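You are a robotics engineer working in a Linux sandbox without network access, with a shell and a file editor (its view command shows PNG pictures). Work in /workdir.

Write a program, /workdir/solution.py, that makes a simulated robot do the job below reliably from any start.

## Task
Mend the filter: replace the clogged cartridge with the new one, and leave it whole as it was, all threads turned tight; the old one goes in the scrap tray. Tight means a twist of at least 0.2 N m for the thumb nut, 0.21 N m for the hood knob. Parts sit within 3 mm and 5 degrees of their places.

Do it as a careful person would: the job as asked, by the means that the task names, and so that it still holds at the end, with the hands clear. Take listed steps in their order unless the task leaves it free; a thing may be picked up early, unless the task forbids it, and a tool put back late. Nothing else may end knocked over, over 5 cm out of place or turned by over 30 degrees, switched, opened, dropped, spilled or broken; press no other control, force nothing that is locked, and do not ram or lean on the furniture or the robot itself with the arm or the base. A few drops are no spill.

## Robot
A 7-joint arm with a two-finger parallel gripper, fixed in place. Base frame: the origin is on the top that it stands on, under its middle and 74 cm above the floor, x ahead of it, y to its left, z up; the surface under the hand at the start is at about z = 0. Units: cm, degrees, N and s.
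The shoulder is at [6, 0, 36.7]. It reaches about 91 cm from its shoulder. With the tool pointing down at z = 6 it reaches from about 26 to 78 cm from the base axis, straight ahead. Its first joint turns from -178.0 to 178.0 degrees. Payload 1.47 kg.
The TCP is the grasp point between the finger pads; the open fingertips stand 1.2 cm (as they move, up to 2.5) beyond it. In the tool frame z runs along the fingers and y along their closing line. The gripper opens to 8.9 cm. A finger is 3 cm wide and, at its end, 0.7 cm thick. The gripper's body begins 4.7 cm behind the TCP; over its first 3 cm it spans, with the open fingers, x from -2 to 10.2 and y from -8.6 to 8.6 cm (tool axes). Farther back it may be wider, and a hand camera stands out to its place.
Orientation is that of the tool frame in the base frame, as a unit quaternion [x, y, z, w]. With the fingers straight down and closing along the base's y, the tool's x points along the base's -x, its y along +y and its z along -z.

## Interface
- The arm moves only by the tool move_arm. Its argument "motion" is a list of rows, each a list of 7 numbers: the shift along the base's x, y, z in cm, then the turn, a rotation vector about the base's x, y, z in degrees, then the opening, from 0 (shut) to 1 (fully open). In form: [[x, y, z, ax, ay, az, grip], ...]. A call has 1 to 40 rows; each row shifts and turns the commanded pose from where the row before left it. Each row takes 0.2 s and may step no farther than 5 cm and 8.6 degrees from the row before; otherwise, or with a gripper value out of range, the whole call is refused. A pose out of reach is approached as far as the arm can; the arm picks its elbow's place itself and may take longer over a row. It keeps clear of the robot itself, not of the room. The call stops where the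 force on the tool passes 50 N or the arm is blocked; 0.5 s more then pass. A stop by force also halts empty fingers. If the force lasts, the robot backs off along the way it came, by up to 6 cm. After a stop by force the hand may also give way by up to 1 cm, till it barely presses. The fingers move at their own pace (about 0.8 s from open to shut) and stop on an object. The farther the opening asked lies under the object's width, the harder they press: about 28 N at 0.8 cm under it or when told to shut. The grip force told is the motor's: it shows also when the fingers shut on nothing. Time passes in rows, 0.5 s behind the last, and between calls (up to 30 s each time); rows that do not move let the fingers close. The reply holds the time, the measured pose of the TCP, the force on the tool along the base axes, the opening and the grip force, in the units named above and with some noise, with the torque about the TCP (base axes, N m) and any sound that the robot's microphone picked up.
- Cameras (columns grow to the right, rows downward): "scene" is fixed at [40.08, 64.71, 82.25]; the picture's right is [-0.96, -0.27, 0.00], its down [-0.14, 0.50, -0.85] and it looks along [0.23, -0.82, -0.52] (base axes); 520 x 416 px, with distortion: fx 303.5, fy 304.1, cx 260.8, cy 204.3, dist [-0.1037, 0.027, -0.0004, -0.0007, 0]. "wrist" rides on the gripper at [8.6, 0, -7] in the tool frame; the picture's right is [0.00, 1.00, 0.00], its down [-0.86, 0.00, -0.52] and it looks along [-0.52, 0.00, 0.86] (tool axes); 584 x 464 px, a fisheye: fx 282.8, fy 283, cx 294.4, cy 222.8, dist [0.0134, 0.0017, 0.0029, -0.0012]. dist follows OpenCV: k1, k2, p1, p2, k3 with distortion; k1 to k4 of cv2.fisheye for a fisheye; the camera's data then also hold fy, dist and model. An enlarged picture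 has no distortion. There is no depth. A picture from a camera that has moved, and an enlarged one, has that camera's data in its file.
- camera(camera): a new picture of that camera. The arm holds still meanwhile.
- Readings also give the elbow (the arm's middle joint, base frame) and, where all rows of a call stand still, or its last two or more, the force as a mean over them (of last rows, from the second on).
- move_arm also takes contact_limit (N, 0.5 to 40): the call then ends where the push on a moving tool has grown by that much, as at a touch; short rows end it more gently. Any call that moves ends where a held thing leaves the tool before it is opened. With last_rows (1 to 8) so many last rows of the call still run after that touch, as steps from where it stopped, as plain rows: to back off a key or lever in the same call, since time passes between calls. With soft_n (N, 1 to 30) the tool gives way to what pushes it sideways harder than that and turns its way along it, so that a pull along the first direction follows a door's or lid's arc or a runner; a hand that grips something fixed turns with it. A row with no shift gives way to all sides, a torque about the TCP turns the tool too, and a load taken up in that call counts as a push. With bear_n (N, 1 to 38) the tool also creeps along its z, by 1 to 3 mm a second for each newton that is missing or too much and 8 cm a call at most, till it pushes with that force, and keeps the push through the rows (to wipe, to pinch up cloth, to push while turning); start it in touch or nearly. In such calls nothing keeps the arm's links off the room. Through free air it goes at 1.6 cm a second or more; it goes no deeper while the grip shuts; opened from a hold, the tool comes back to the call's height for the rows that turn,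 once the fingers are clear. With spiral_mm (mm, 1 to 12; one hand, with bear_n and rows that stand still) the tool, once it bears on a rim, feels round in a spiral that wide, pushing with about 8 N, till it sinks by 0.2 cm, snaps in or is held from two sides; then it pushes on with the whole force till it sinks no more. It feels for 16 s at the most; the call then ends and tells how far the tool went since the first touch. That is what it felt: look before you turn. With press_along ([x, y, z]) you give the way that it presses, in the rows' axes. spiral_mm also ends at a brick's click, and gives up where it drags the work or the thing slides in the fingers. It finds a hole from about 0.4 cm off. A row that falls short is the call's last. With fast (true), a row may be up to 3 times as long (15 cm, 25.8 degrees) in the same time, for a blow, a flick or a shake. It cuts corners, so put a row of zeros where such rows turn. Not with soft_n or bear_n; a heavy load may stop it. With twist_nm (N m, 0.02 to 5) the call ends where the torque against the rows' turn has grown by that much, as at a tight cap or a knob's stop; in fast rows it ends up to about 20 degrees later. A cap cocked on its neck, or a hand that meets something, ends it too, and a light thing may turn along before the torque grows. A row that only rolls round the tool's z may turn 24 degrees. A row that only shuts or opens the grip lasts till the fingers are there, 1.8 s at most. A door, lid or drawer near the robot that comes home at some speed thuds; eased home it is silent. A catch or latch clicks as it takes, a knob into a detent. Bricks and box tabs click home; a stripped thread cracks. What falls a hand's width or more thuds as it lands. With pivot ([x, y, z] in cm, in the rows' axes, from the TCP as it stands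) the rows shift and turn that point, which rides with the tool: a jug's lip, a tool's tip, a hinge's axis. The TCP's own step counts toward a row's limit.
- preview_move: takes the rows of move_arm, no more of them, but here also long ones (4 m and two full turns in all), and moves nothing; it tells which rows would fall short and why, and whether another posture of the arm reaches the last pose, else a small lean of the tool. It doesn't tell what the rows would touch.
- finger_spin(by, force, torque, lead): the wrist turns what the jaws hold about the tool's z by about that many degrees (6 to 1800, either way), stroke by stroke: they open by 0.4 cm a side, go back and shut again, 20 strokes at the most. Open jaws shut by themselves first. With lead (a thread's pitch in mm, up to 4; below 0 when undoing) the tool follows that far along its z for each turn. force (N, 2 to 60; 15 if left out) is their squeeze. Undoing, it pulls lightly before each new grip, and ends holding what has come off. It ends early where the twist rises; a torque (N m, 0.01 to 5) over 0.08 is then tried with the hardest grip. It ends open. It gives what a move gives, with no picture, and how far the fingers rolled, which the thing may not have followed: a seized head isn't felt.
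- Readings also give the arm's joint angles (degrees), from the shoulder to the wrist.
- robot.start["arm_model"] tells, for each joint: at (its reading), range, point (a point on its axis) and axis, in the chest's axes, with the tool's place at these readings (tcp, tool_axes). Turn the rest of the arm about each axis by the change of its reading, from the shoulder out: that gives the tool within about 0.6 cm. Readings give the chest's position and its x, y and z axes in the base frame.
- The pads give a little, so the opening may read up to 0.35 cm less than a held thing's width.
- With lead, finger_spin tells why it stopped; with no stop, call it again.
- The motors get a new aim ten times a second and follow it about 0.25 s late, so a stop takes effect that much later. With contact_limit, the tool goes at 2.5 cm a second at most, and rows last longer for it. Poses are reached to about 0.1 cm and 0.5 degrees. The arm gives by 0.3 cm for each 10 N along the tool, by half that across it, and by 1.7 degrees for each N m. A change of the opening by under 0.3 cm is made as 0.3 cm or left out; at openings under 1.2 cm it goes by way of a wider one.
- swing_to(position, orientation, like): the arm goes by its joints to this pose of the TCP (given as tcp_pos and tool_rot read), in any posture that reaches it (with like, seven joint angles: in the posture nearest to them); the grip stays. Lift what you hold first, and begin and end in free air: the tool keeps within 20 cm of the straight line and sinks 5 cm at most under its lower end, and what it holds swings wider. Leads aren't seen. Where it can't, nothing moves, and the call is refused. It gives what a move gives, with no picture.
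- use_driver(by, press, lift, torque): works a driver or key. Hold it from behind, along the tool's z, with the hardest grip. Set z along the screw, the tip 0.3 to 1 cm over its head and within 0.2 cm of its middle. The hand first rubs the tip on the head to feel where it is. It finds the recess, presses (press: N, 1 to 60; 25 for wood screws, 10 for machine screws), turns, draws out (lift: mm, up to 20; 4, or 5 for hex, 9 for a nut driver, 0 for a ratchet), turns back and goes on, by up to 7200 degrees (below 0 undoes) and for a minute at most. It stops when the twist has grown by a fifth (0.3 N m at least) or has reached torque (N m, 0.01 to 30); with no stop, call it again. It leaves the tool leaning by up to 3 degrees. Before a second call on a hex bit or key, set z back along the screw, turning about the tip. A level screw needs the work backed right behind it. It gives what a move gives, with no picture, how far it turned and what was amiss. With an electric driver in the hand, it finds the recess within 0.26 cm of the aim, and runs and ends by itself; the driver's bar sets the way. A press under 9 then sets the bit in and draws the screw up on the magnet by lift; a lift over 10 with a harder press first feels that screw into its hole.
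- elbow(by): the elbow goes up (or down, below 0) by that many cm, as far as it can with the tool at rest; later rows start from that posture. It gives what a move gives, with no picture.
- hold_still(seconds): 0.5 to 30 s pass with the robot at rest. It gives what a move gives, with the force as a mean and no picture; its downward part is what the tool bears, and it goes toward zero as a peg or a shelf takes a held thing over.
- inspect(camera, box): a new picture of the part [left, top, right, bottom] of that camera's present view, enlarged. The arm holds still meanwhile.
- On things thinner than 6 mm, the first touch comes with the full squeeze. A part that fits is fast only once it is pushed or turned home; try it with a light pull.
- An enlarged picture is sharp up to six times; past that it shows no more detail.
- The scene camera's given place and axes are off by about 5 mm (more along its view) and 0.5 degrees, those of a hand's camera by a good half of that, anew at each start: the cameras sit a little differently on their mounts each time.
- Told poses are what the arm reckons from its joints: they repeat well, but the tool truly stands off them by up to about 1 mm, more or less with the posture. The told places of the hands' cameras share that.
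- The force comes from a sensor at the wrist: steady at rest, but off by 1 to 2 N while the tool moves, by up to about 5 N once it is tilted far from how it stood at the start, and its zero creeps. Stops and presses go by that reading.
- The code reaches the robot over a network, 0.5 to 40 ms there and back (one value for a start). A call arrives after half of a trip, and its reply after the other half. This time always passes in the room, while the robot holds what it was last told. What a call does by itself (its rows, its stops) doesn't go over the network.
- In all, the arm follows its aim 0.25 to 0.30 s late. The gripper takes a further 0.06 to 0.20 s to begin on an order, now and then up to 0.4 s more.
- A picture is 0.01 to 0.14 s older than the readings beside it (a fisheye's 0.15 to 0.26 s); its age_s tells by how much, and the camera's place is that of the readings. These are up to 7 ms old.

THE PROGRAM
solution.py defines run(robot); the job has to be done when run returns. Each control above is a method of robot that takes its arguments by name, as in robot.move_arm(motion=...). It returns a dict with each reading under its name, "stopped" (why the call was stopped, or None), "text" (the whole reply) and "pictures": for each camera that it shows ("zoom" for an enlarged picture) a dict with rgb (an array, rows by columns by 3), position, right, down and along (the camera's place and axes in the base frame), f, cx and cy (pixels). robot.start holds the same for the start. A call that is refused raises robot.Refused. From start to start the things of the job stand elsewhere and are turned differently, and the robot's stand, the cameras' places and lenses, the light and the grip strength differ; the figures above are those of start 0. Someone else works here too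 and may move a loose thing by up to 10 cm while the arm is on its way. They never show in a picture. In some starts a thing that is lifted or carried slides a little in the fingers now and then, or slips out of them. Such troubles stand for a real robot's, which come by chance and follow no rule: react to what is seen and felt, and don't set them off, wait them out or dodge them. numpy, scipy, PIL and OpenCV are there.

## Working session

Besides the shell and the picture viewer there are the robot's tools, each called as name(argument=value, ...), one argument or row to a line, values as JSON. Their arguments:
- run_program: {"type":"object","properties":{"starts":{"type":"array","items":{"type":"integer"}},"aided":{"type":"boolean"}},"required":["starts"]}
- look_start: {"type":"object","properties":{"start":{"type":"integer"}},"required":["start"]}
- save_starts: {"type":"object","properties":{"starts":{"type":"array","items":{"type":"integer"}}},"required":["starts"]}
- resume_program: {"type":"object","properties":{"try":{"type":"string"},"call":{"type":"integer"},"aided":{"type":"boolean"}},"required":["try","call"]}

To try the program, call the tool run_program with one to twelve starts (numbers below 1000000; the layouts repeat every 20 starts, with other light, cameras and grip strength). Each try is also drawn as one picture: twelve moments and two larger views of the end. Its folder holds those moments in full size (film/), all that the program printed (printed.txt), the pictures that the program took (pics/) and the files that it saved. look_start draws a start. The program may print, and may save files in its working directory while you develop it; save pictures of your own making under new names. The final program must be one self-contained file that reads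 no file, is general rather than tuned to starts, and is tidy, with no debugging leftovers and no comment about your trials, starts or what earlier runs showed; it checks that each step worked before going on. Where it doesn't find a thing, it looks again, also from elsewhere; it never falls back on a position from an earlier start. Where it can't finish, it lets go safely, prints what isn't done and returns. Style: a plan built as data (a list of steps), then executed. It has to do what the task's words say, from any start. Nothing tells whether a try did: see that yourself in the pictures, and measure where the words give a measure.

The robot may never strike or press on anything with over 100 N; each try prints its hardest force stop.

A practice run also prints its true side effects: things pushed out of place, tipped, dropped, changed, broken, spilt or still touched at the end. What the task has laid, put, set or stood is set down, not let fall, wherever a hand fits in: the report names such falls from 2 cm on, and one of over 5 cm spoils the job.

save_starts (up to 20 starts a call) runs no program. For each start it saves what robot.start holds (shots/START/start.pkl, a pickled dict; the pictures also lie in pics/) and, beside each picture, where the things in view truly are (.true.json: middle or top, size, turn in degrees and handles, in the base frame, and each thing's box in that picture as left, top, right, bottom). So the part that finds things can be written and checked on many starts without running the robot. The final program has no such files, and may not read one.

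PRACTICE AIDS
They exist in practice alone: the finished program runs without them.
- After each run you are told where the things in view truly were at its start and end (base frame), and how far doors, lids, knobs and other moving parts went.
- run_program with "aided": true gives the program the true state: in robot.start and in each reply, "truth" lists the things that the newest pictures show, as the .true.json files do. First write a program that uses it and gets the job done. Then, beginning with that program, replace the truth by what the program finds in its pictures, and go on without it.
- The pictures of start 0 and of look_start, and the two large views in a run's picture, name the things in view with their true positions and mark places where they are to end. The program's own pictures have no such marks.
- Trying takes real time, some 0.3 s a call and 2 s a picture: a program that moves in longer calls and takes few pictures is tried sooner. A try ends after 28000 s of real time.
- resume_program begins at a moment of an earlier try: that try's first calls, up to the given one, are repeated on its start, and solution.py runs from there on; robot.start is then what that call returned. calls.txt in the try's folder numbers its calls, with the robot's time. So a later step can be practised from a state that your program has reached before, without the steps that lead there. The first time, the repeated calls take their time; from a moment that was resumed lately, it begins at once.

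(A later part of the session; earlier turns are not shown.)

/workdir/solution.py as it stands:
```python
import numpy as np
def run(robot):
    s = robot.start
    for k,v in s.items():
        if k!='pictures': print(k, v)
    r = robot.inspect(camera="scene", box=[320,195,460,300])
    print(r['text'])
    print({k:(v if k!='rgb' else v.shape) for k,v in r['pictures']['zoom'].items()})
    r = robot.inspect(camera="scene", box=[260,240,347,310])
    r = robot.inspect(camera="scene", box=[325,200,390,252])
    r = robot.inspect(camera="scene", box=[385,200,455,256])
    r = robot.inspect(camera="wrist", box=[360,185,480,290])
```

View /workdir/pics/all_scene_0.png

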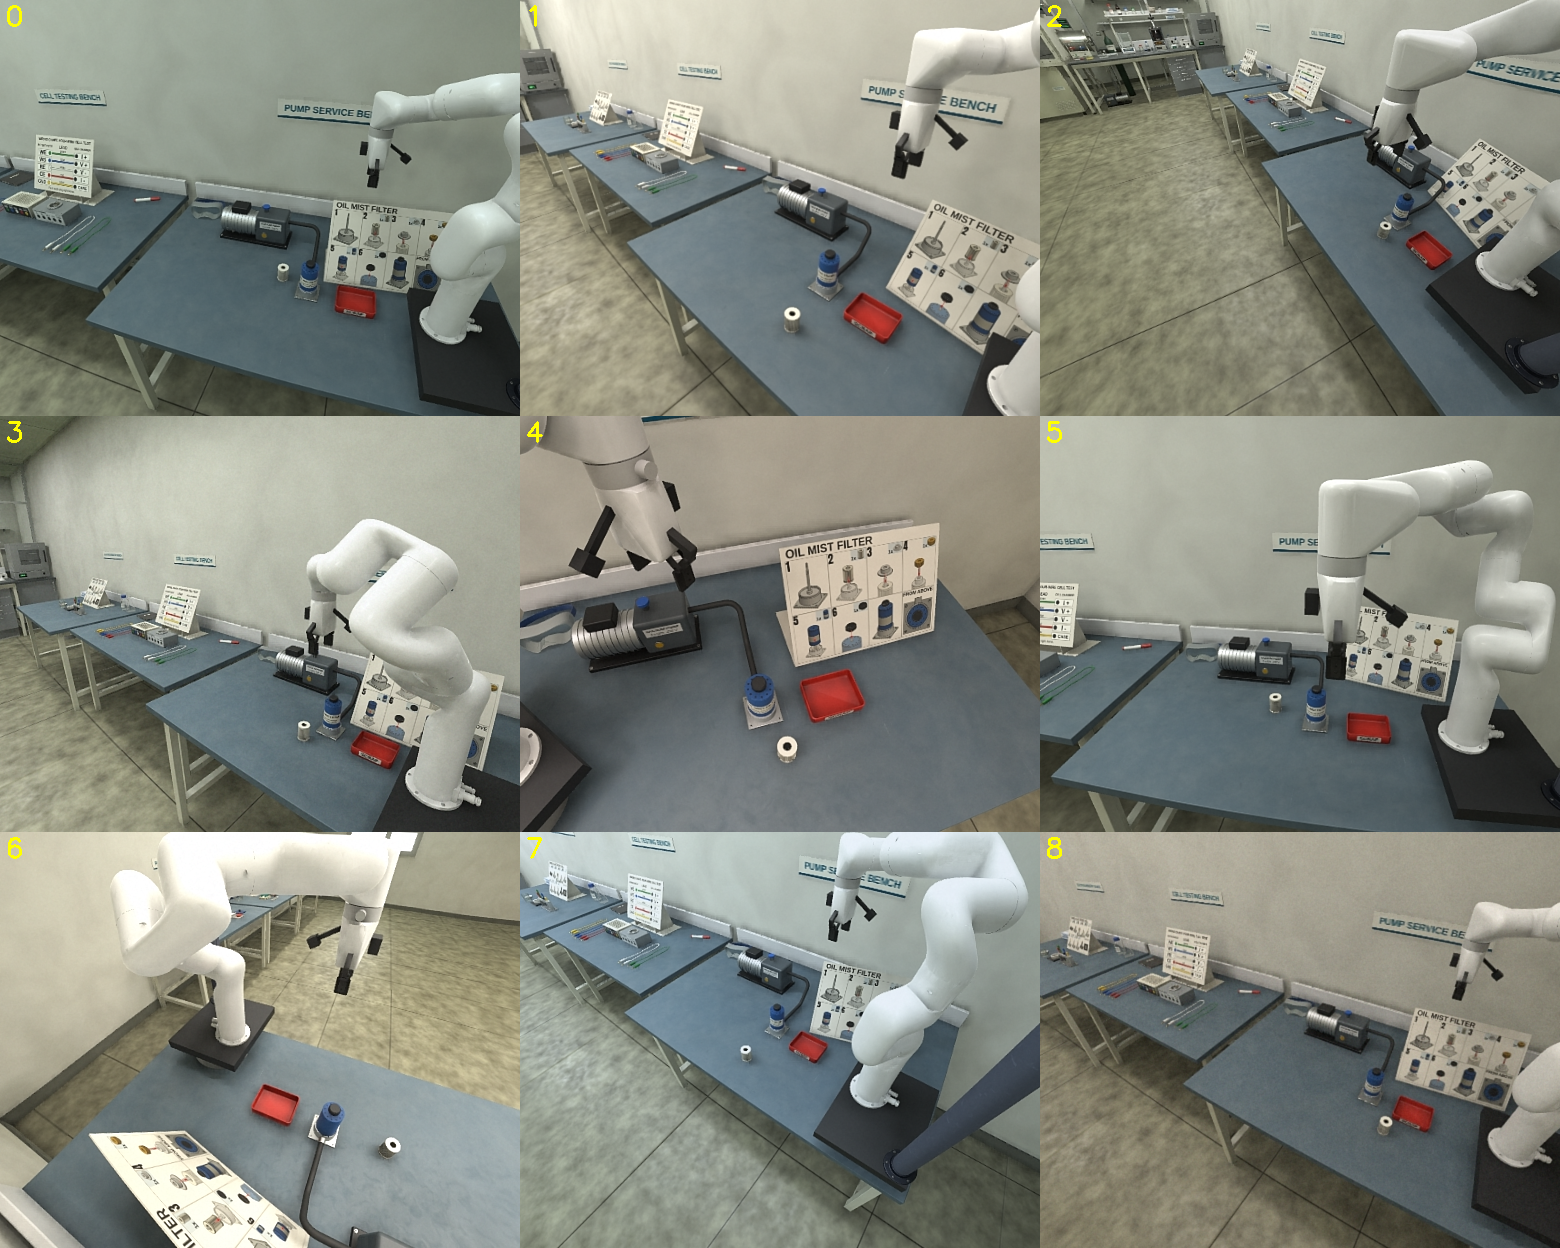

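View /workdir/pics/all_scene_9.png

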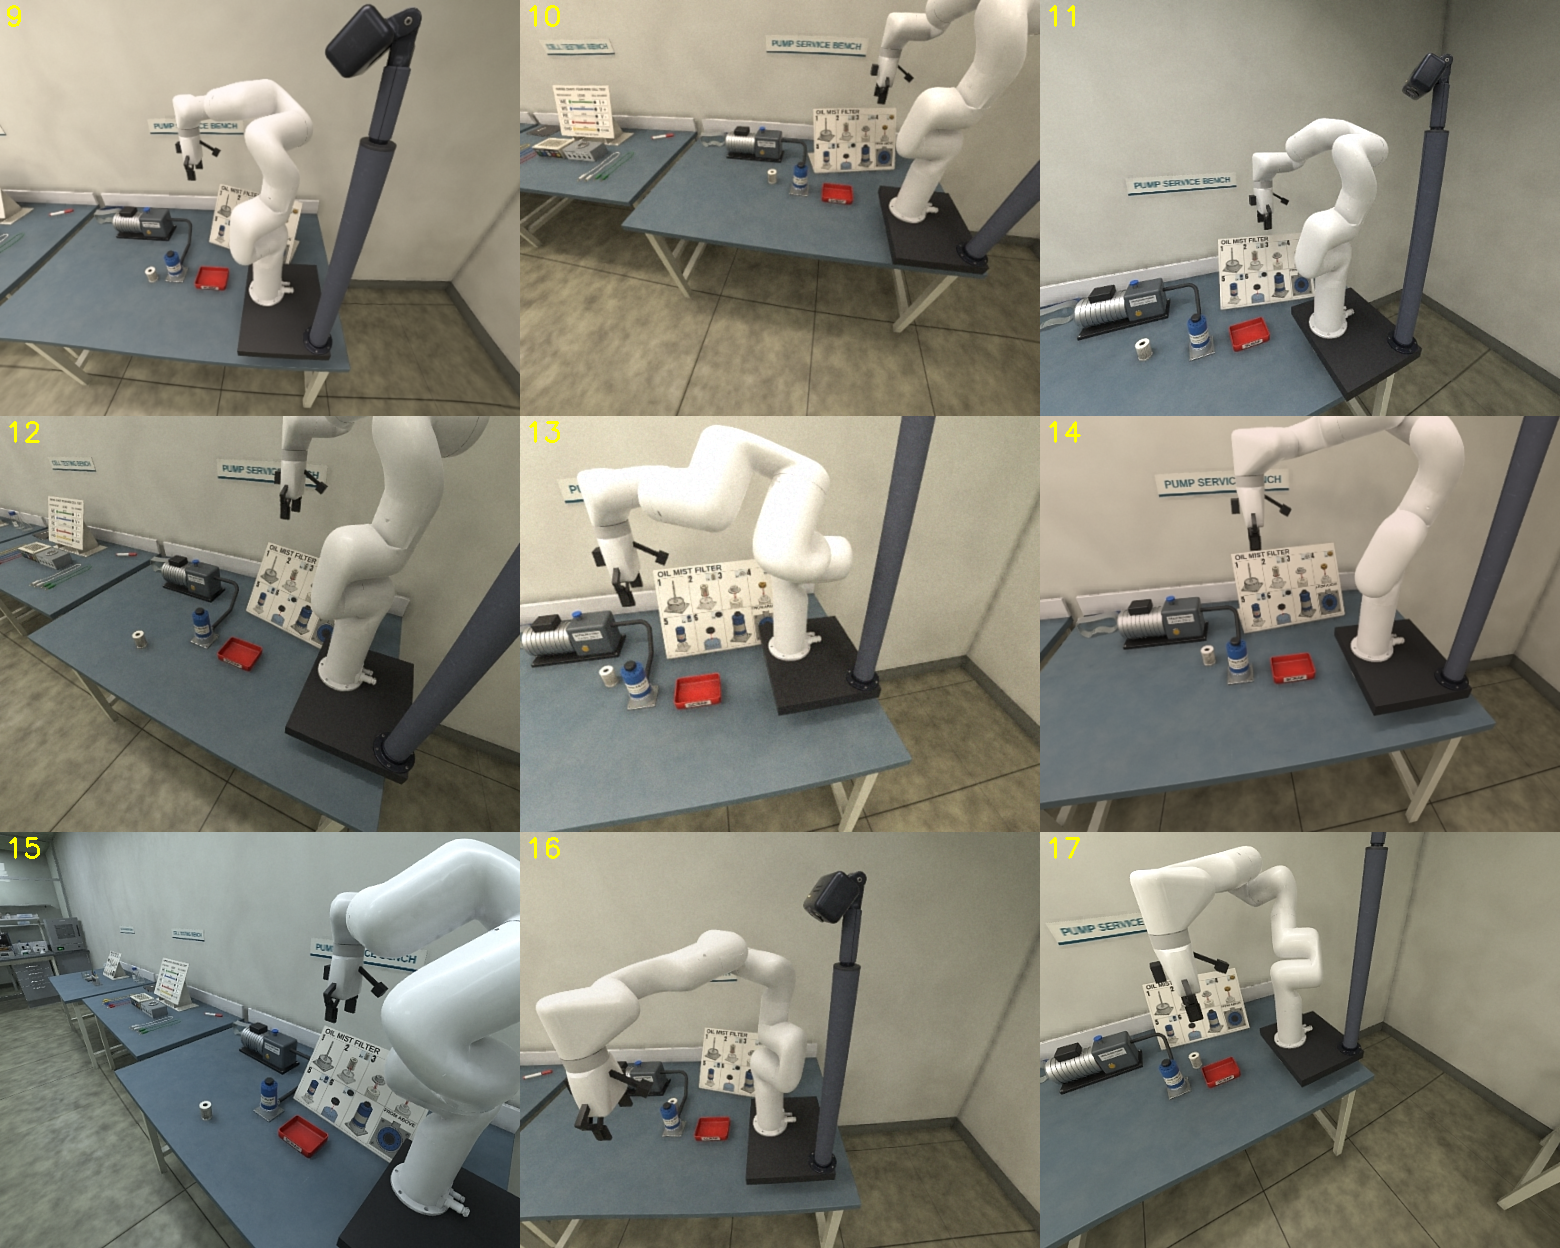

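View /workdir/pics/all_wrist_0.png

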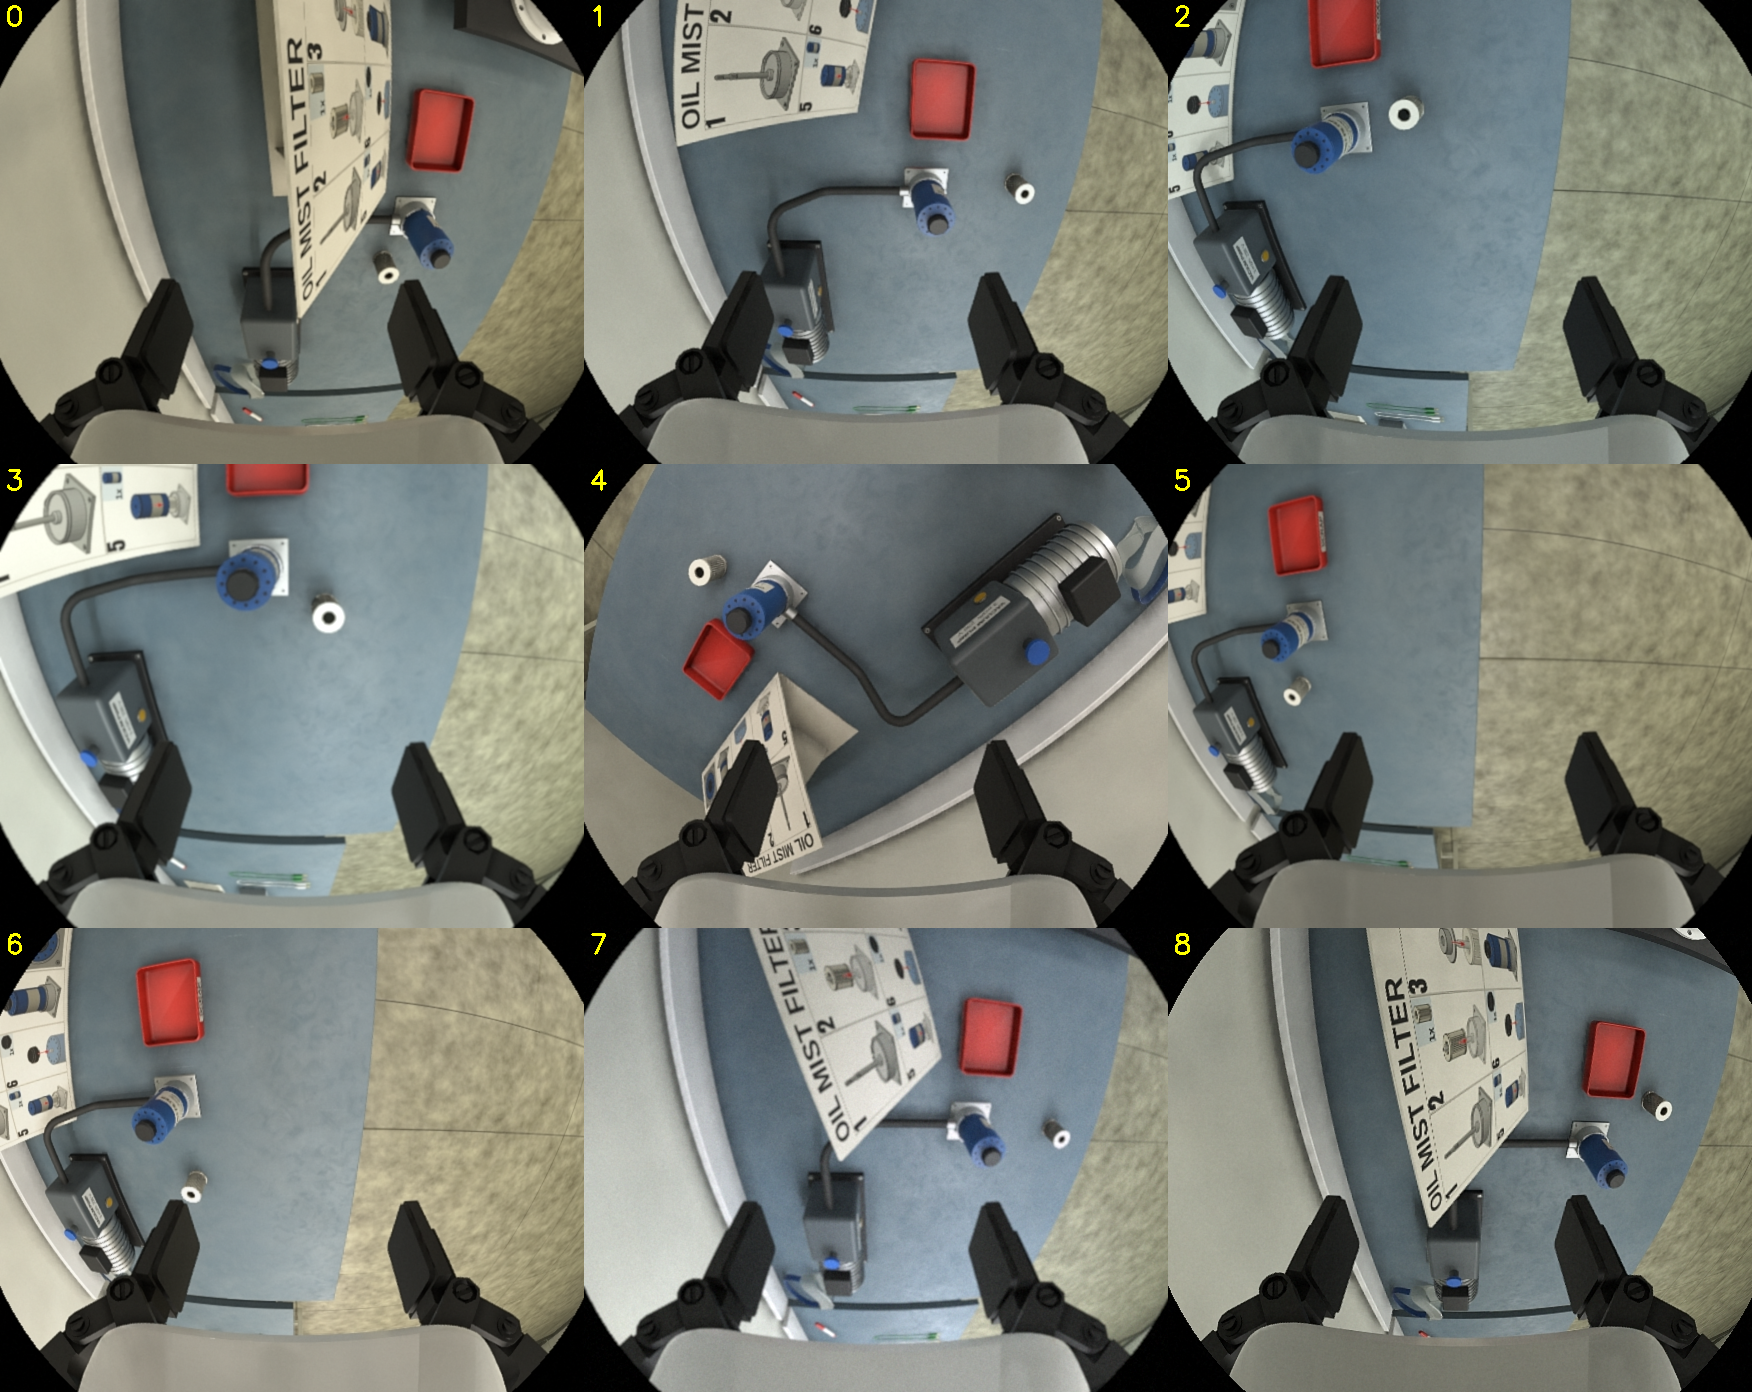

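```bash
mkdir -p /workdir/dev; cd /workdir; cat > dev/base.py <<'EOF'
import numpy as np, cv2, pickle
from scipy.spatial.transform import Rotation as Rot
DOWN = Rot.from_quat([0, 1, 0, 0])
def ori(yaw): return Rot.from_euler('z', yaw, degrees=True) * DOWN
class A:
    def __init__(s, robot):
        s.r = robot; s.last = robot.start; s.grip = min(1, robot.start['opening']/8.9); s.n=0
        s.sync()
    def sync(s):
        s.p = np.array(s.last['tcp_pos'], float); s.q = Rot.from_quat(s.last['tool_rot'])
    def show(s, tag, full=False):
        r = s.last
        R = Rot.from_quat(r['tool_rot'])*DOWN.inv()
        print(tag, 't',r['clock'], 'p',r['tcp_pos'], 'ypr',np.round(R.as_euler('zyx',degrees=True),1), 'F',r['wrist_force'],'T',r['wrist_torque'],'o',r['opening'],'gf',r['finger_force'],'j',r['joint angles'],'stop',r['stopped'])
        known=('clock','tcp_pos','tool_rot','wrist_force','wrist_torque','opening','finger_force','joint angles','elbow','chest')
        for l in r['text'].split('\n'):
            if not l.startswith(known): print('     |',l)
    def go(s, p=None, yaw=None, grip=None, step=4.5, tag='go', still=0, q=None, **kw):
        p = s.p if p is None else np.array(p, float)
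        if q is None: q = s.q if yaw is None else ori(yaw)
        if grip is not None: s.grip = grip
        d = p - s.p; w = np.degrees((q*s.q.inv()).as_rotvec())
        n = max(1, int(np.ceil(max(np.linalg.norm(d)/step, np.linalg.norm(w)/8.0))))
        rows = [list(d/n)+list(w/n)+[s.grip]]*n + [[0]*6+[s.grip]]*still
        rows = [[float(x) for x in r] for r in rows]
        for i in range(0,len(rows),40):
            s.last = s.r.move_arm(motion=rows[i:i+40], **kw)
            if s.last['stopped']: break
        s.p, s.q = p, q
        if s.last['stopped']: s.sync()
        s.show(tag)
        return s.last
    def swing(s, p, yaw, like=None):
        az = np.degrees(np.arctan2(p[1], p[0]))
        j7 = (az+180-yaw+180)%360-180
        s.last = s.r.swing_to(position=[float(x) for x in p], orientation=[float(x) for x in ori(yaw).as_quat()], like=like or [az, 10, 0, 110, 0, 60, j7])
        s.p=np.array(p,float); s.q=ori(yaw); s.show('swing')
    def call(s, name, **kw):
        s.last = getattr(s.r, name)(**kw); s.show(name); s.sync(); return s.last
    def pic(s, box=None, cam='wrist'):
        r = s.r.camera(camera=cam) if box is None else s.r.inspect(camera=cam, box=box)
        return r
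    def truth(s, r=None):
        for t in (r or s.last).get('truth', []): 
            if t['name'] not in ('leaflet','scrap','scrap tray'): print('    truth', t)
def find(r, name):
    return next(t for t in r['truth'] if t['name']==name)
EOF
cat > dev/e1.py <<'EOF'
def run(robot):
    a = A(robot)
    k = find(robot.start,'hood knob'); x,y,_ = k['centre']
    a.swing([x,y,35],180)
    a.pic()
    a.go([x,y,18]); print(list(a.last['pictures']))
    a.pic(); a.pic([194,120,394,320])
    a.go([x,y,14.6], grip=0.6)
    a.pic()
    a.call('finger_spin', by=-720, lead=-1.0)
    a.truth(a.pic())
    a.call('finger_spin', by=-1800, lead=-1.0)
    a.truth(a.pic())
EOF
cat dev/base.py dev/e1.py > solution.py
```

```text
(no output)
```

run_program(
  starts=[0],
  aided=true,
)

```text
start 0: the program ran to its end; ended at 137 s after 11 calls; force stops 0; side effects: none; picture: runs/003_start0/film.png
truly, at the start (base frame, cm): new cartridge middle [56.0, -16.3, 2.8], turned 97.0 degrees; filter hood middle [46.0, -12.0, 7.6], turned 180.0 degrees; hood knob middle [46.0, -12.0, 13.1], turned 180.0 degrees; scrap top [29.5, -10.5, 0.4], turned 180.0 degrees; leaflet middle [20.7, -29.2, 13.3], turned -177.0 degrees; scrap tray middle [29.5, -10.5, 1.5], turned 180.0 degrees
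truly, at the end (base frame, cm): new cartridge middle [56.0, -16.3, 2.8], turned 97.0 degrees; filter hood middle [46.0, -12.0, 7.6], turned 180.0 degrees; hood knob middle [46.0, -12.0, 13.5], turned -41.0 degrees; scrap top [29.5, -10.5, 0.4], turned 180.0 degrees; scrap tray middle [29.5, -10.5, 1.5], turned 180.0 degrees; leaflet middle [20.7, -29.2, 13.3], turned -177.0 degrees
swing t 3.5 p [46.03, -11.95, 35.0] ypr [-180.     0.2   -0.2] F [0.0, 0.1, -0.1] T [-0.01, 0.0, 0.0] o 8.88 gf 0.1 j [-16.5, -10.5, 0.0, 124.4, -0.3, 66.3, -16.4] stop None
go t 4.9 p [46.06, -12.0, 17.99] ypr [1.799e+02 2.000e-01 1.000e-01] F [-0.4, 0.4, -0.1] T [-0.06, -0.06, 0.0] o 8.88 gf 0.1 j [-16.1, 4.5, -0.6, 138.6, 0.2, 37.0, -16.7] stop None
     | joints allow a turn about the tool's z of: [190.0, -160.0]
[]
go t 6.2 p [46.02, -12.03, 14.61] ypr [1.799e+02 1.000e-01 1.000e-01] F [-0.1, 0.1, -0.2] T [-0.02, -0.02, 0.0] o 5.28 gf 0.0 j [-16.1, 9.5, -0.7, 139.6, 0.3, 31.0, -16.9] stop None
     | joints allow a turn about the tool's z of: [200.0, -160.0]
finger_spin t 70.9 p [45.98, -12.03, 14.86] ypr [ 1.799e+02 -1.000e-01  2.000e-01] F [0.0, 0.3, -0.3] T [-0.05, 0.0, 0.0] o 4.77 gf 0.1 j [-12.7, 9.0, -4.0, 139.9, 1.7, 31.1, -18.0] stop None
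     | mean force: [0.08, 0.27, -0.25]
     | fingers rolled: -720.0
     | strokes: 6
    truth {'name': 'new cartridge', 'centre': [56.0, -16.3, 2.8], 'size': [4.0, 4.0, 5.5], 'yaw': 97.0, 'tilt': 0, 'foot_top_z': [0.0, 5.5]}
    truth {'name': 'filter hood', 'centre': [46.0, -12.0, 7.6], 'size': [5.8, 5.8, 9.1], 'yaw': 180.0, 'tilt': 0, 'foot_top_z': [3.0, 12.1]}
    truth {'name': 'hood knob', 'centre': [46.0, -12.0, 13.3], 'size': [3.2, 3.2, 1.9], 'yaw': 180.0, 'tilt': 0, 'foot_top_z': [12.3, 14.2]}
finger_spin t 137.2 p [46.03, -12.03, 15.08] ypr [-39.8   0.7   0. ] F [0.0, 0.4, -0.2] T [-0.06, 0.01, 0.0] o 4.77 gf 0.1 j [-25.1, 9.1, 8.3, 138.9, -2.9, 32.8, -154.7] stop None
     | mean force: [-0.06, 0.32, -0.12]
     | fingers rolled: -860.0
     | strokes: 6
    truth {'name': 'new cartridge', 'centre': [56.0, -16.3, 2.8], 'size': [4.0, 4.0, 5.5], 'yaw': 97.0, 'tilt': 0, 'foot_top_z': [0.0, 5.5]}
    truth {'name': 'filter hood', 'centre': [46.0, -12.0, 7.6], 'size': [5.8, 5.8, 9.1], 'yaw': 180.0, 'tilt': 0, 'foot_top_z': [3.0, 12.1]}
    truth {'name': 'hood knob', 'centre': [46.0, -12.0, 13.5], 'size': [3.2, 3.2, 1.9], 'yaw': -41.0, 'tilt': 0, 'foot_top_z': [12.6, 14.5]}
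```

```bash
cd /workdir; cat > dev/mont.py <<'EOF'
import sys, cv2, numpy as np
def mont(files, out, cols=3, w=520):
    ims=[]
    for f in files:
        im=cv2.imread(f); s=w/im.shape[1]; im=cv2.resize(im,(w,int(im.shape[0]*s)),interpolation=cv2.INTER_AREA if s<1 else cv2.INTER_CUBIC)
        cv2.putText(im,f.split('/')[1][:12]+' '+f.split('/')[-1][:-4],(4,14),0,0.45,(0,255,255),1); ims.append(im)
    H=max(i.shape[0] for i in ims)
    ims=[cv2.copyMakeBorder(i,0,H-i.shape[0],0,0,cv2.BORDER_CONSTANT) for i in ims]
    while len(ims)%cols: ims.append(np.zeros_like(ims[0]))
    cv2.imwrite(out,np.vstack([np.hstack(ims[k:k+cols]) for k in range(0,len(ims),cols)]))
if __name__=='__main__':
    mont(sys.argv[3:], 'pics/m.png', int(sys.argv[1]), int(sys.argv[2]))
EOF
ls runs/003_start0/pics; cat runs/003_start0/calls.txt; python3 dev/mont.py 3 520 runs/003_start0/pics/00[1-9]*.png
```

```text
000_scene.json
000_scene.png
000_wrist.json
000_wrist.png
002_wrist.json
002_wrist.png
004_wrist.json
004_wrist.png
005_zoom.json
005_zoom.png
008_wrist.json
008_wrist.png
011_wrist.json
011_wrist.png
014_wrist.json
014_wrist.png
1 3.5 s swing_to
2 3.5 s camera
3 4.9 s move_arm
4 4.9 s camera
5 4.9 s inspect
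6 6.2 s move_arm
7 6.2 s camera
8 70.9 s finger_spin
9 70.9 s camera
10 137.2 s finger_spin
11 137.2 s camera
```

View /workdir/pics/m.png

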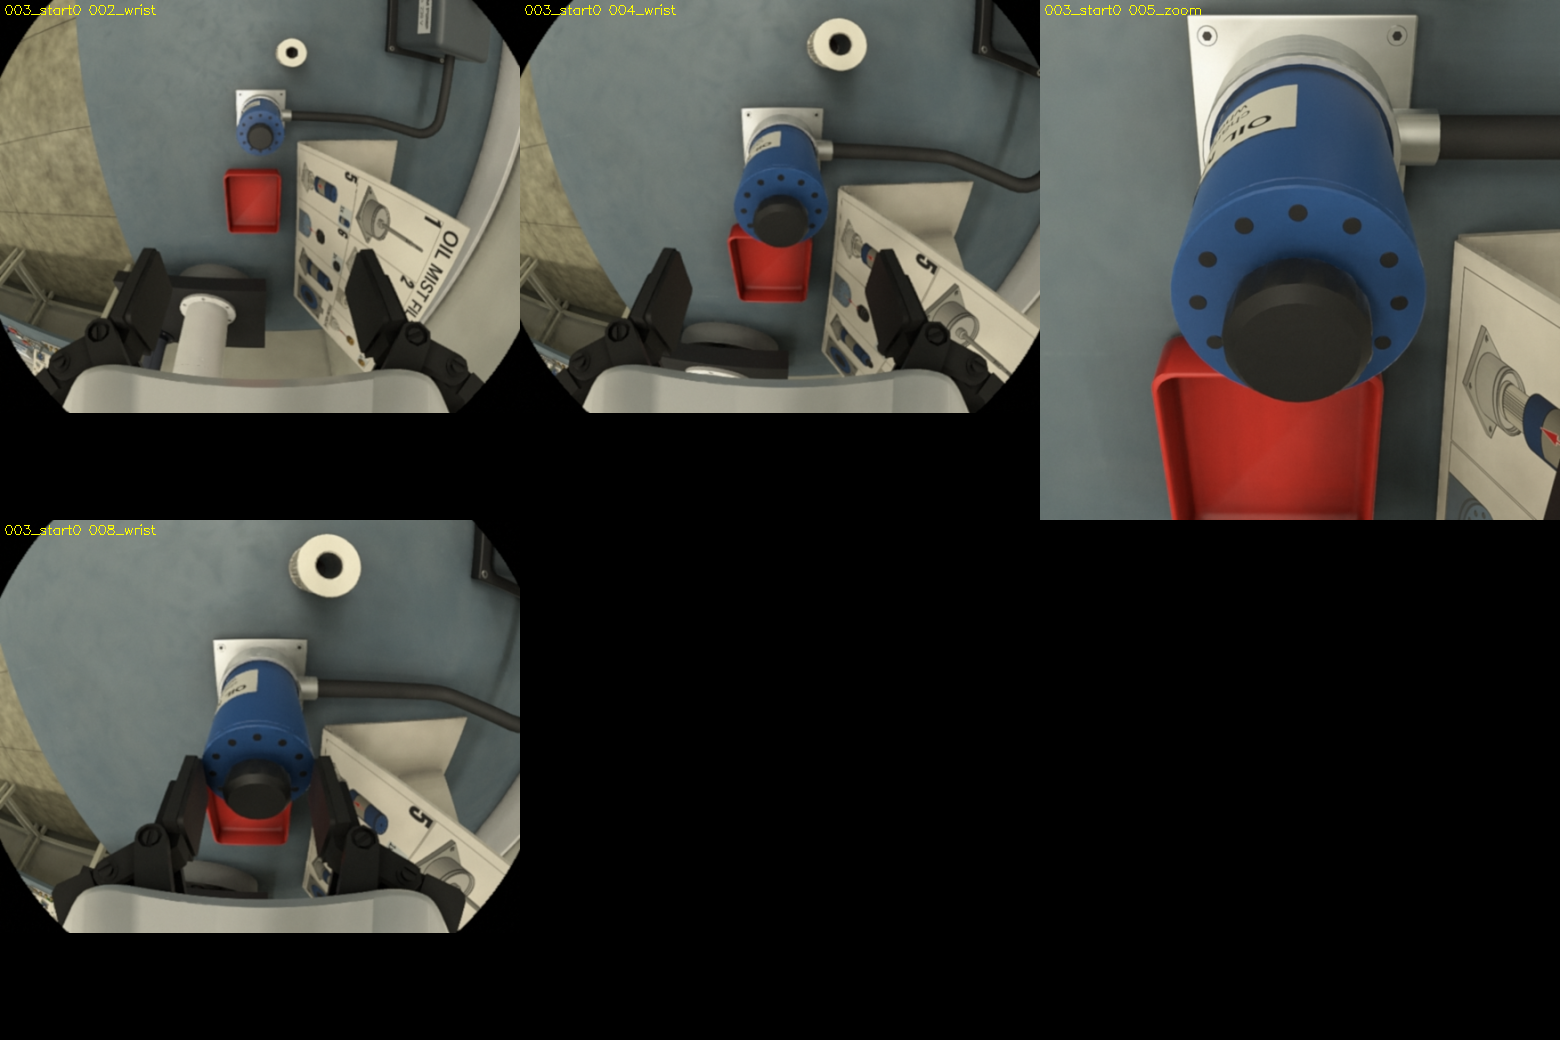

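```bash
cd /workdir; cat > dev/e2.py <<'EOF'
def run(robot):
    a = A(robot)
    for i in range(4):
        r=a.call('finger_spin', by=-720, lead=-1.0)
        a.truth(a.pic())
        if r['finger_force']>3: break
EOF
cat dev/base.py dev/e2.py > solution.py
```

```text
(no output)
```

resume_program(
  try="003_start0",
  call=11,
  aided=true,
)

```text
start 0: the program ran to its end; ended at 197 s after 2 calls; force stops 0; side effects: mf knob is still touched; picture: runs/004_start0/film.png
truly, at the start (base frame, cm): new cartridge middle [56.0, -16.3, 2.8], turned 97.0 degrees; filter hood middle [46.0, -12.0, 7.6], turned 180.0 degrees; hood knob middle [46.0, -12.0, 13.1], turned 180.0 degrees; scrap top [29.5, -10.5, 0.4], turned 180.0 degrees; leaflet middle [20.7, -29.2, 13.3], turned -177.0 degrees; scrap tray middle [29.5, -10.5, 1.5], turned 180.0 degrees
truly, at the end (base frame, cm): new cartridge middle [56.0, -16.3, 2.8], turned 97.0 degrees; filter hood middle [46.0, -12.0, 7.6], turned 180.0 degrees; hood knob middle [46.0, -12.0, 14.2], turned -43.0 degrees; scrap top [29.5, -10.5, 0.4], turned 180.0 degrees; scrap tray middle [29.5, -10.5, 1.5], turned 180.0 degrees; leaflet middle [20.7, -29.2, 13.3], turned -177.0 degrees
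finger_spin t 196.5 p [46.02, -12.06, 15.75] ypr [-40.    0.4  -0.1] F [-0.2, 0.6, -0.2] T [-0.08, 0.0, 0.0] o 3.17 gf 27.6 j [-24.3, 7.9, 7.5, 139.2, -2.2, 33.3, -155.1] stop it has come off its thread and is still held
     | fingers rolled: -720.0
     | strokes: 5
     | stopped: it has come off its thread and is still held
    truth {'name': 'new cartridge', 'centre': [56.0, -16.3, 2.8], 'size': [4.0, 4.0, 5.5], 'yaw': 97.0, 'tilt': 0, 'foot_top_z': [0.0, 5.5]}
    truth {'name': 'filter hood', 'centre': [46.0, -12.0, 7.6], 'size': [5.8, 5.8, 9.1], 'yaw': 180.0, 'tilt': 0, 'foot_top_z': [3.0, 12.1]}
    truth {'name': 'hood knob', 'centre': [46.0, -12.0, 14.2], 'size': [3.2, 3.2, 1.9], 'yaw': -43.0, 'tilt': 2, 'foot_top_z': [13.2, 15.2]}
```

```bash
cd /workdir; cat > dev/e3.py <<'EOF'
def run(robot):
    a = A(robot); a.grip=0.0
    x,y=46,-12
    a.go([x,y,20],still=2); a.pic(); a.pic([214,190,374,350])
    a.go(yaw=-90)
    a.pic([214,120,374,280])
    a.go([54,4,20]); a.go([54,4,4])
    a.go([54,4,1.5],step=0.3,contact_limit=3)
    a.truth(a.pic())
    a.go(grip=0.55,still=3)
    a.go([54,4,8]); a.truth(a.pic()); a.pic([214,120,374,280])
    # fingertip heights
    for g in (1,0.7,0.5,0.35,0.2):
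        a.go([46,4,4],grip=g,still=3)
        a.go([46,4,0.5],step=0.2,contact_limit=3)
        a.call('hold_still',seconds=0.5)
    a.go([46,4,22],grip=1); a.go([x,y,22]); a.pic([234,120,354,240])
    a.go([x,y,11.5]); a.go(grip=0.5,still=4)
    a.pic()
    a.go([x,y,14],step=0.5,still=2); a.go([x,y,25],step=2,still=2); a.truth(a.pic())
    a.go([40,4,25]); a.go([40,4,10]); a.go([40,4,7.5],step=0.3,contact_limit=3)
    a.go(grip=1,still=3); a.go([40,4,22]); a.truth(a.pic())
    a.go([x,y,22]); a.truth(a.pic()); a.pic([234,110,354,230])
    a.go([x,y-6,18]); a.truth(a.pic()); a.pic([234,60,354,180])
    a.go([x,y+10,18]); a.truth(a.pic()); a.pic([214,200,374,360])
EOF
cat dev/base.py dev/e3.py > solution.py; cat runs/004_start0/calls.txt
```

```text
1 3.5 s swing_to
2 3.5 s camera
3 4.9 s move_arm
4 4.9 s camera
5 4.9 s inspect
6 6.2 s move_arm
7 6.2 s camera
8 70.9 s finger_spin
9 70.9 s camera
10 137.2 s finger_spin
11 137.2 s camera
12 196.5 s finger_spin
13 196.5 s camera
```

resume_program(
  try="004_start0",
  call=13,
  aided=true,
)

```text
start 0: the program ran to its end; ended at 259 s after 52 calls; force stops 0; side effects: none; picture: runs/005_start0/film.png
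truly, at the start (base frame, cm): new cartridge middle [56.0, -16.3, 2.8], turned 97.0 degrees; filter hood middle [46.0, -12.0, 7.6], turned 180.0 degrees; hood knob middle [46.0, -12.0, 13.1], turned 180.0 degrees; scrap top [29.5, -10.5, 0.4], turned 180.0 degrees; leaflet middle [20.7, -29.2, 13.3], turned -177.0 degrees; scrap tray middle [29.5, -10.5, 1.5], turned 180.0 degrees
truly, at the end (base frame, cm): new cartridge middle [56.0, -16.3, 2.8], turned 97.0 degrees; clamp disc middle [46.0, -12.0, 9.2], turned 180.0 degrees; filter hood middle [40.1, 4.0, 4.6], turned 180.0 degrees; thumb nut middle [46.0, -12.0, 10.6], turned 180.0 degrees; hood knob middle [54.0, 4.0, 1.0], turned -92.0 degrees; clogged cartridge middle [46.0, -12.0, 5.8], turned 180.0 degrees; scrap top [29.5, -10.5, 0.4], turned 180.0 degrees; scrap tray middle [29.5, -10.5, 1.5], turned 180.0 degrees; leaflet middle [20.7, -29.2, 13.3], turned -177.0 degrees
, 2.6, 1.4], 'yaw': 180.0, 'tilt': 0, 'foot_top_z': [9.9, 11.3]}
    truth {'name': 'hood knob', 'centre': [54.0, 4.0, 1.0], 'size': [3.2, 3.2, 1.9], 'yaw': -92.0, 'tilt': 0, 'foot_top_z': [0.0, 1.9]}
    truth {'name': 'clogged cartridge', 'centre': [46.0, -12.0, 5.8], 'size': [4.0, 4.0, 5.5], 'yaw': 180.0, 'tilt': 0, 'foot_top_z': [3.0, 8.5]}
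go t 256.9 p [45.97, -17.94, 17.97] ypr [-89.7  -0.1  -0.1] F [-0.2, 0.2, 0.0] T [-0.05, -0.02, 0.0] o 8.88 gf 0.0 j [-26.2, 7.7, 2.1, 134.7, -0.5, 37.5, -114.1] stop None
     | joints allow a turn about the tool's z of: [290.0, -60.0]
    truth {'name': 'new cartridge', 'centre': [56.0, -16.3, 2.8], 'size': [4.0, 4.0, 5.5], 'yaw': 97.0, 'tilt': 0, 'foot_top_z': [0.0, 5.5]}
    truth {'name': 'clamp disc', 'centre': [46.0, -12.0, 9.2], 'size': [4.0, 4.0, 1.4], 'yaw': 180.0, 'tilt': 0, 'foot_top_z': [8.5, 9.9]}
    truth {'name': 'filter hood', 'centre': [40.1, 4.0, 4.6], 'size': [5.8, 5.8, 9.1], 'yaw': 180.0, 'tilt': 0, 'foot_top_z': [0.0, 9.1]}
    truth {'name': 'thumb nut', 'centre': [46.0, -12.0, 10.6], 'size': [2.6, 2.6, 1.4], 'yaw': 180.0, 'tilt': 0, 'foot_top_z': [9.9, 11.3]}
    truth {'name': 'hood knob', 'centre': [54.0, 4.0, 1.0], 'size': [3.2, 3.2, 1.9], 'yaw': -92.0, 'tilt': 0, 'foot_top_z': [0.0, 1.9]}
    truth {'name': 'clogged cartridge', 'centre': [46.0, -12.0, 5.8], 'size': [4.0, 4.0, 5.5], 'yaw': 180.0, 'tilt': 0, 'foot_top_z': [3.0, 8.5]}
go t 259.1 p [45.99, -2.08, 17.99] ypr [-89.7  -0.1  -0.2] F [-0.3, 0.2, 0.0] T [-0.03, -0.03, 0.0] o 8.88 gf 0.1 j [-14.2, 1.5, 11.3, 142.6, -0.8, 35.8, -92.6] stop None
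     | joints allow a turn about the tool's z of: [260.0, -80.0]
    truth {'name': 'new cartridge', 'centre': [56.0, -16.3, 2.8], 'size': [4.0, 4.0, 5.5], 'yaw': 97.0, 'tilt': 0, 'foot_top_z': [0.0, 5.5]}
    truth {'name': 'clamp disc', 'centre': [46.0, -12.0, 9.2], 'size': [4.0, 4.0, 1.4], 'yaw': 180.0, 'tilt': 0, 'foot_top_z': [8.5, 9.9]}
    truth {'name': 'filter hood', 'centre': [40.1, 4.0, 4.6], 'size': [5.8, 5.8, 9.1], 'yaw': 180.0, 'tilt': 0, 'foot_top_z': [0.0, 9.1]}
    truth {'name': 'thumb nut', 'centre': [46.0, -12.0, 10.6], 'size': [2.6, 2.6, 1.4], 'yaw': 180.0, 'tilt': 0, 'foot_top_z': [9.9, 11.3]}
    truth {'name': 'hood knob', 'centre': [54.0, 4.0, 1.0], 'size': [3.2, 3.2, 1.9], 'yaw': -92.0, 'tilt': 0, 'foot_top_z': [0.0, 1.9]}
    truth {'name': 'clogged cartridge', 'centre': [46.0, -12.0, 5.8], 'size': [4.0, 4.0, 5.5], 'yaw': 180.0, 'tilt': 0, 'foot_top_z': [3.0, 8.5]}
```

```bash
cd /workdir; grep -v -e truth -e 'joints allow' runs/005_start0/printed.txt | sed 's/ j \[[^]]*\]//' | cut -c1-170; ls runs/005_start0/pics/*.png | xargs -n1 basename | tr '\n' ' '; python3 dev/mont.py 3 480 $(ls runs/005_start0/pics/*zoom.png)
```

```text
go t 197.7 p [46.06, -11.97, 20.01] ypr [-40.    0.4  -0.1] F [-0.2, 0.5, -0.5] T [-0.07, -0.02, -0.01] o 3.17 gf 27.6 stop None
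     | mean force: [-0.54, 0.7, 0.14]
go t 199.8 p [46.01, -12.03, 20.0] ypr [-89.8   0.    0.2] F [-0.2, 0.5, -0.2] T [-0.09, -0.02, -0.01] o 3.17 gf 27.7 stop None
go t 201.2 p [54.03, 4.06, 20.0] ypr [-89.8  -0.   -0.2] F [-0.2, 0.5, -0.6] T [-0.08, -0.03, 0.0] o 3.17 gf 27.6 stop None
go t 202.6 p [53.98, 4.0, 3.99] ypr [-89.7  -0.1  -0.1] F [0.0, 0.4, -0.5] T [-0.06, 0.0, 0.0] o 3.17 gf 27.6 stop None
go t 204.6 p [54.01, 3.99, 2.53] ypr [-89.7  -0.1  -0.1] F [0.0, 0.3, 0.3] T [-0.06, -0.01, 0.0] o 3.17 gf 28.0 stop stopped in row 7: the force on the tool changed by as
     | stopped in row 7: the force on the tool changed by as much as was asked; the commanded pose now lies on the row's line, as far along as the tool got
go t 206.3 p [54.01, 3.99, 2.53] ypr [-89.7  -0.1  -0.1] F [-0.2, 0.3, -0.1] T [-0.05, -0.02, 0.0] o 4.83 gf 0.1 stop None
     | mean force: [-0.2, 0.33, -0.06]
go t 207.4 p [53.99, 3.99, 7.99] ypr [-89.7  -0.1  -0.1] F [-0.3, 0.4, -0.1] T [-0.07, -0.02, 0.0] o 4.83 gf 0.1 stop None
go t 209.0 p [46.0, 4.03, 4.08] ypr [-89.7  -0.1  -0.1] F [-0.2, 0.5, -0.3] T [-0.07, -0.02, 0.0] o 8.83 gf 0.1 stop None
     | mean force: [-0.16, 0.5, -0.23]
go t 212.9 p [46.02, 4.04, 1.24] ypr [-89.7   0.   -0. ] F [0.1, 0.4, 0.6] T [-0.05, 0.05, 0.0] o 8.88 gf 0.6 stop stopped in row 17: the force on the tool changed by as 
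     | stopped in row 17: the force on the tool changed by as much as was asked; the commanded pose now lies on the row's line, as far along as the tool got
hold_still t 213.9 p [46.01, 4.04, 1.24] ypr [-89.7  -0.2   0. ] F [0.5, 0.4, 0.6] T [-0.03, 0.06, -0.01] o 8.88 gf 0.5 stop None
     | mean force: [0.31, 0.34, 0.58]
go t 215.2 p [45.98, 3.97, 4.0] ypr [-89.8  -0.2   0. ] F [-0.1, 0.3, -0.1] T [-0.05, -0.01, 0.0] o 6.27 gf 0.0 stop None
     | mean force: [-0.28, 0.38, 0.0]
go t 218.2 p [46.02, 3.95, 2.05] ypr [-89.8   0.   -0. ] F [0.1, 0.4, 0.3] T [-0.04, 0.0, 0.0] o 6.27 gf 0.1 stop stopped in row 12: the force on the tool changed by as m
     | stopped in row 12: the force on the tool changed by as much as was asked; the commanded pose now lies on the row's line, as far along as the tool got
hold_still t 219.2 p [46.01, 3.95, 2.05] ypr [-89.8   0.   -0. ] F [0.1, 0.4, 0.2] T [-0.06, 0.01, 0.0] o 6.27 gf 0.1 stop None
     | mean force: [0.13, 0.4, 0.21]
go t 220.5 p [46.01, 3.99, 3.94] ypr [-89.8   0.   -0. ] F [-0.1, 0.3, -0.5] T [-0.05, 0.0, 0.0] o 4.48 gf 0.0 stop None
     | mean force: [-0.28, 0.28, -0.27]
go t 223.2 p [46.04, 3.99, 2.37] ypr [-89.8   0.   -0. ] F [0.1, 0.6, 0.6] T [-0.07, 0.02, -0.01] o 4.48 gf 0.1 stop stopped in row 11: the force on the tool changed by a
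     | stopped in row 11: the force on the tool changed by as much as was asked; the commanded pose now lies on the row's line, as far along as the tool got
hold_still t 224.2 p [46.04, 3.99, 2.37] ypr [-89.8   0.   -0. ] F [0.1, 0.6, 0.2] T [-0.08, 0.01, -0.01] o 4.45 gf 0.0 stop None
     | mean force: [0.13, 0.55, 0.36]
go t 225.5 p [45.96, 3.98, 3.94] ypr [-89.8   0.   -0. ] F [-0.1, 0.2, -0.3] T [-0.04, -0.01, 0.0] o 3.04 gf 0.0 stop None
     | mean force: [-0.4, 0.37, -0.24]
go t 228.1 p [45.97, 3.99, 2.49] ypr [-89.8   0.   -0. ] F [-0.2, 0.4, 0.4] T [-0.04, -0.02, -0.01] o 3.04 gf 0.0 stop stopped in row 10: the force on the tool changed by
     | stopped in row 10: the force on the tool changed by as much as was asked; the commanded pose now lies on the row's line, as far along as the tool got
hold_still t 229.1 p [45.96, 3.99, 2.49] ypr [-89.8   0.   -0. ] F [0.1, 0.6, 0.2] T [-0.07, 0.01, -0.01] o 3.04 gf 0.1 stop None
     | mean force: [-0.08, 0.52, 0.21]
go t 230.4 p [45.99, 4.05, 4.03] ypr [-89.8   0.   -0. ] F [-0.1, 0.3, -0.4] T [-0.05, 0.0, 0.0] o 1.76 gf 0.0 stop None
     | mean force: [-0.12, 0.44, -0.23]
go t 232.9 p [45.98, 4.08, 2.53] ypr [-89.8   0.   -0. ] F [-0.3, 0.4, 0.1] T [-0.04, -0.01, 0.0] o 1.76 gf 0.2 stop stopped in row 10: the force on the tool changed by a
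     | stopped in row 10: the force on the tool changed by as much as was asked; the commanded pose now lies on the row's line, as far along as the tool got
hold_still t 233.9 p [45.97, 4.07, 2.53] ypr [-89.8   0.   -0. ] F [-0.1, 0.3, 0.1] T [-0.03, -0.01, 0.0] o 1.76 gf 0.1 stop None
     | mean force: [-0.12, 0.43, 0.06]
go t 235.5 p [46.04, 3.98, 21.93] ypr [-89.7  -0.3  -0.2] F [-0.1, 0.1, -0.1] T [-0.02, -0.01, 0.0] o 8.88 gf 0.1 stop None
go t 236.8 p [46.01, -12.03, 22.0] ypr [-89.7  -0.2   0. ] F [-0.3, 0.2, -0.3] T [-0.05, -0.03, 0.0] o 8.88 gf 0.1 stop None
go t 238.0 p [46.06, -12.02, 11.47] ypr [-89.7  -0.   -0.2] F [0.0, 0.3, -0.2] T [-0.05, 0.0, 0.0] o 8.88 gf 0.1 stop None
go t 240.1 p [46.05, -12.01, 11.47] ypr [-89.7  -0.1  -0.2] F [-0.2, 0.4, 0.0] T [-0.09, -0.03, 0.01] o 5.84 gf 27.9 stop None
     | mean force: [-0.18, 0.35, -0.12]
go t 242.1 p [46.03, -11.99, 13.97] ypr [-89.7  -0.1  -0.2] F [-0.1, 0.1, -1.7] T [-0.02, 0.01, 0.0] o 5.84 gf 28.5 stop None
     | mean force: [-0.17, 0.06, -1.7]
go t 244.2 p [46.04, -11.98, 24.94] ypr [-89.7  -0.1  -0.2] F [0.0, 0.1, -1.4] T [-0.02, 0.0, 0.0] o 5.84 gf 28.0 stop None
     | mean force: [-0.35, 0.24, -1.25]
go t 246.4 p [40.1, 3.9, 24.98] ypr [-89.7  -0.1  -0.2] F [-0.5, 0.3, -1.8] T [-0.05, -0.07, 0.0] o 5.84 gf 28.0 stop None
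go t 248.5 p [40.01, 3.9, 9.92] ypr [-89.7  -0.1  -0.2] F [-0.2, 0.5, -1.5] T [-0.08, -0.02, 0.0] o 5.84 gf 27.7 stop None
go t 250.5 p [40.09, 3.97, 8.47] ypr [-89.7  -0.1  -0.2] F [-0.6, 0.5, 0.2] T [-0.08, -0.05, 0.0] o 5.84 gf 28.2 stop stopped in row 7: the force on the tool changed by a
     | stopped in row 7: the force on the tool changed by as much as was asked; the commanded pose now lies on the row's line, as far along as the tool got
go t 252.2 p [40.09, 3.97, 8.46] ypr [-89.7  -0.1  -0.2] F [-0.2, 0.6, 0.1] T [-0.09, -0.03, 0.0] o 8.88 gf 0.1 stop None
     | mean force: [-0.31, 0.55, 0.08]
go t 253.8 p [39.94, 4.07, 22.06] ypr [-89.7  -0.2  -0.2] F [-0.2, 0.1, -0.6] T [-0.02, 0.0, -0.01] o 8.88 gf 0.2 stop None
go t 255.9 p [45.98, -11.84, 21.99] ypr [-89.7  -0.1  -0.2] F [-0.3, 0.5, -0.2] T [-0.09, -0.03, -0.01] o 8.88 gf 0.0 stop None
go t 256.9 p [45.97, -17.94, 17.97] ypr [-89.7  -0.1  -0.1] F [-0.2, 0.2, 0.0] T [-0.05, -0.02, 0.0] o 8.88 gf 0.0 stop None
go t 259.1 p [45.99, -2.08, 17.99] ypr [-89.7  -0.1  -0.2] F [-0.3, 0.2, 0.0] T [-0.03, -0.03, 0.0] o 8.88 gf 0.1 stop None
019_wrist.png 021_wrist.png 022_zoom.png 024_zoom.png 028_wrist.png 032_wrist.png 033_zoom.png 053_zoom.png 056_wrist.png 059_wrist.png 066_wrist.png 068_wrist.png 069_zoom.png 071_wrist.png 072_zoom.png 074_wrist.png 075_zoom.png 
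```

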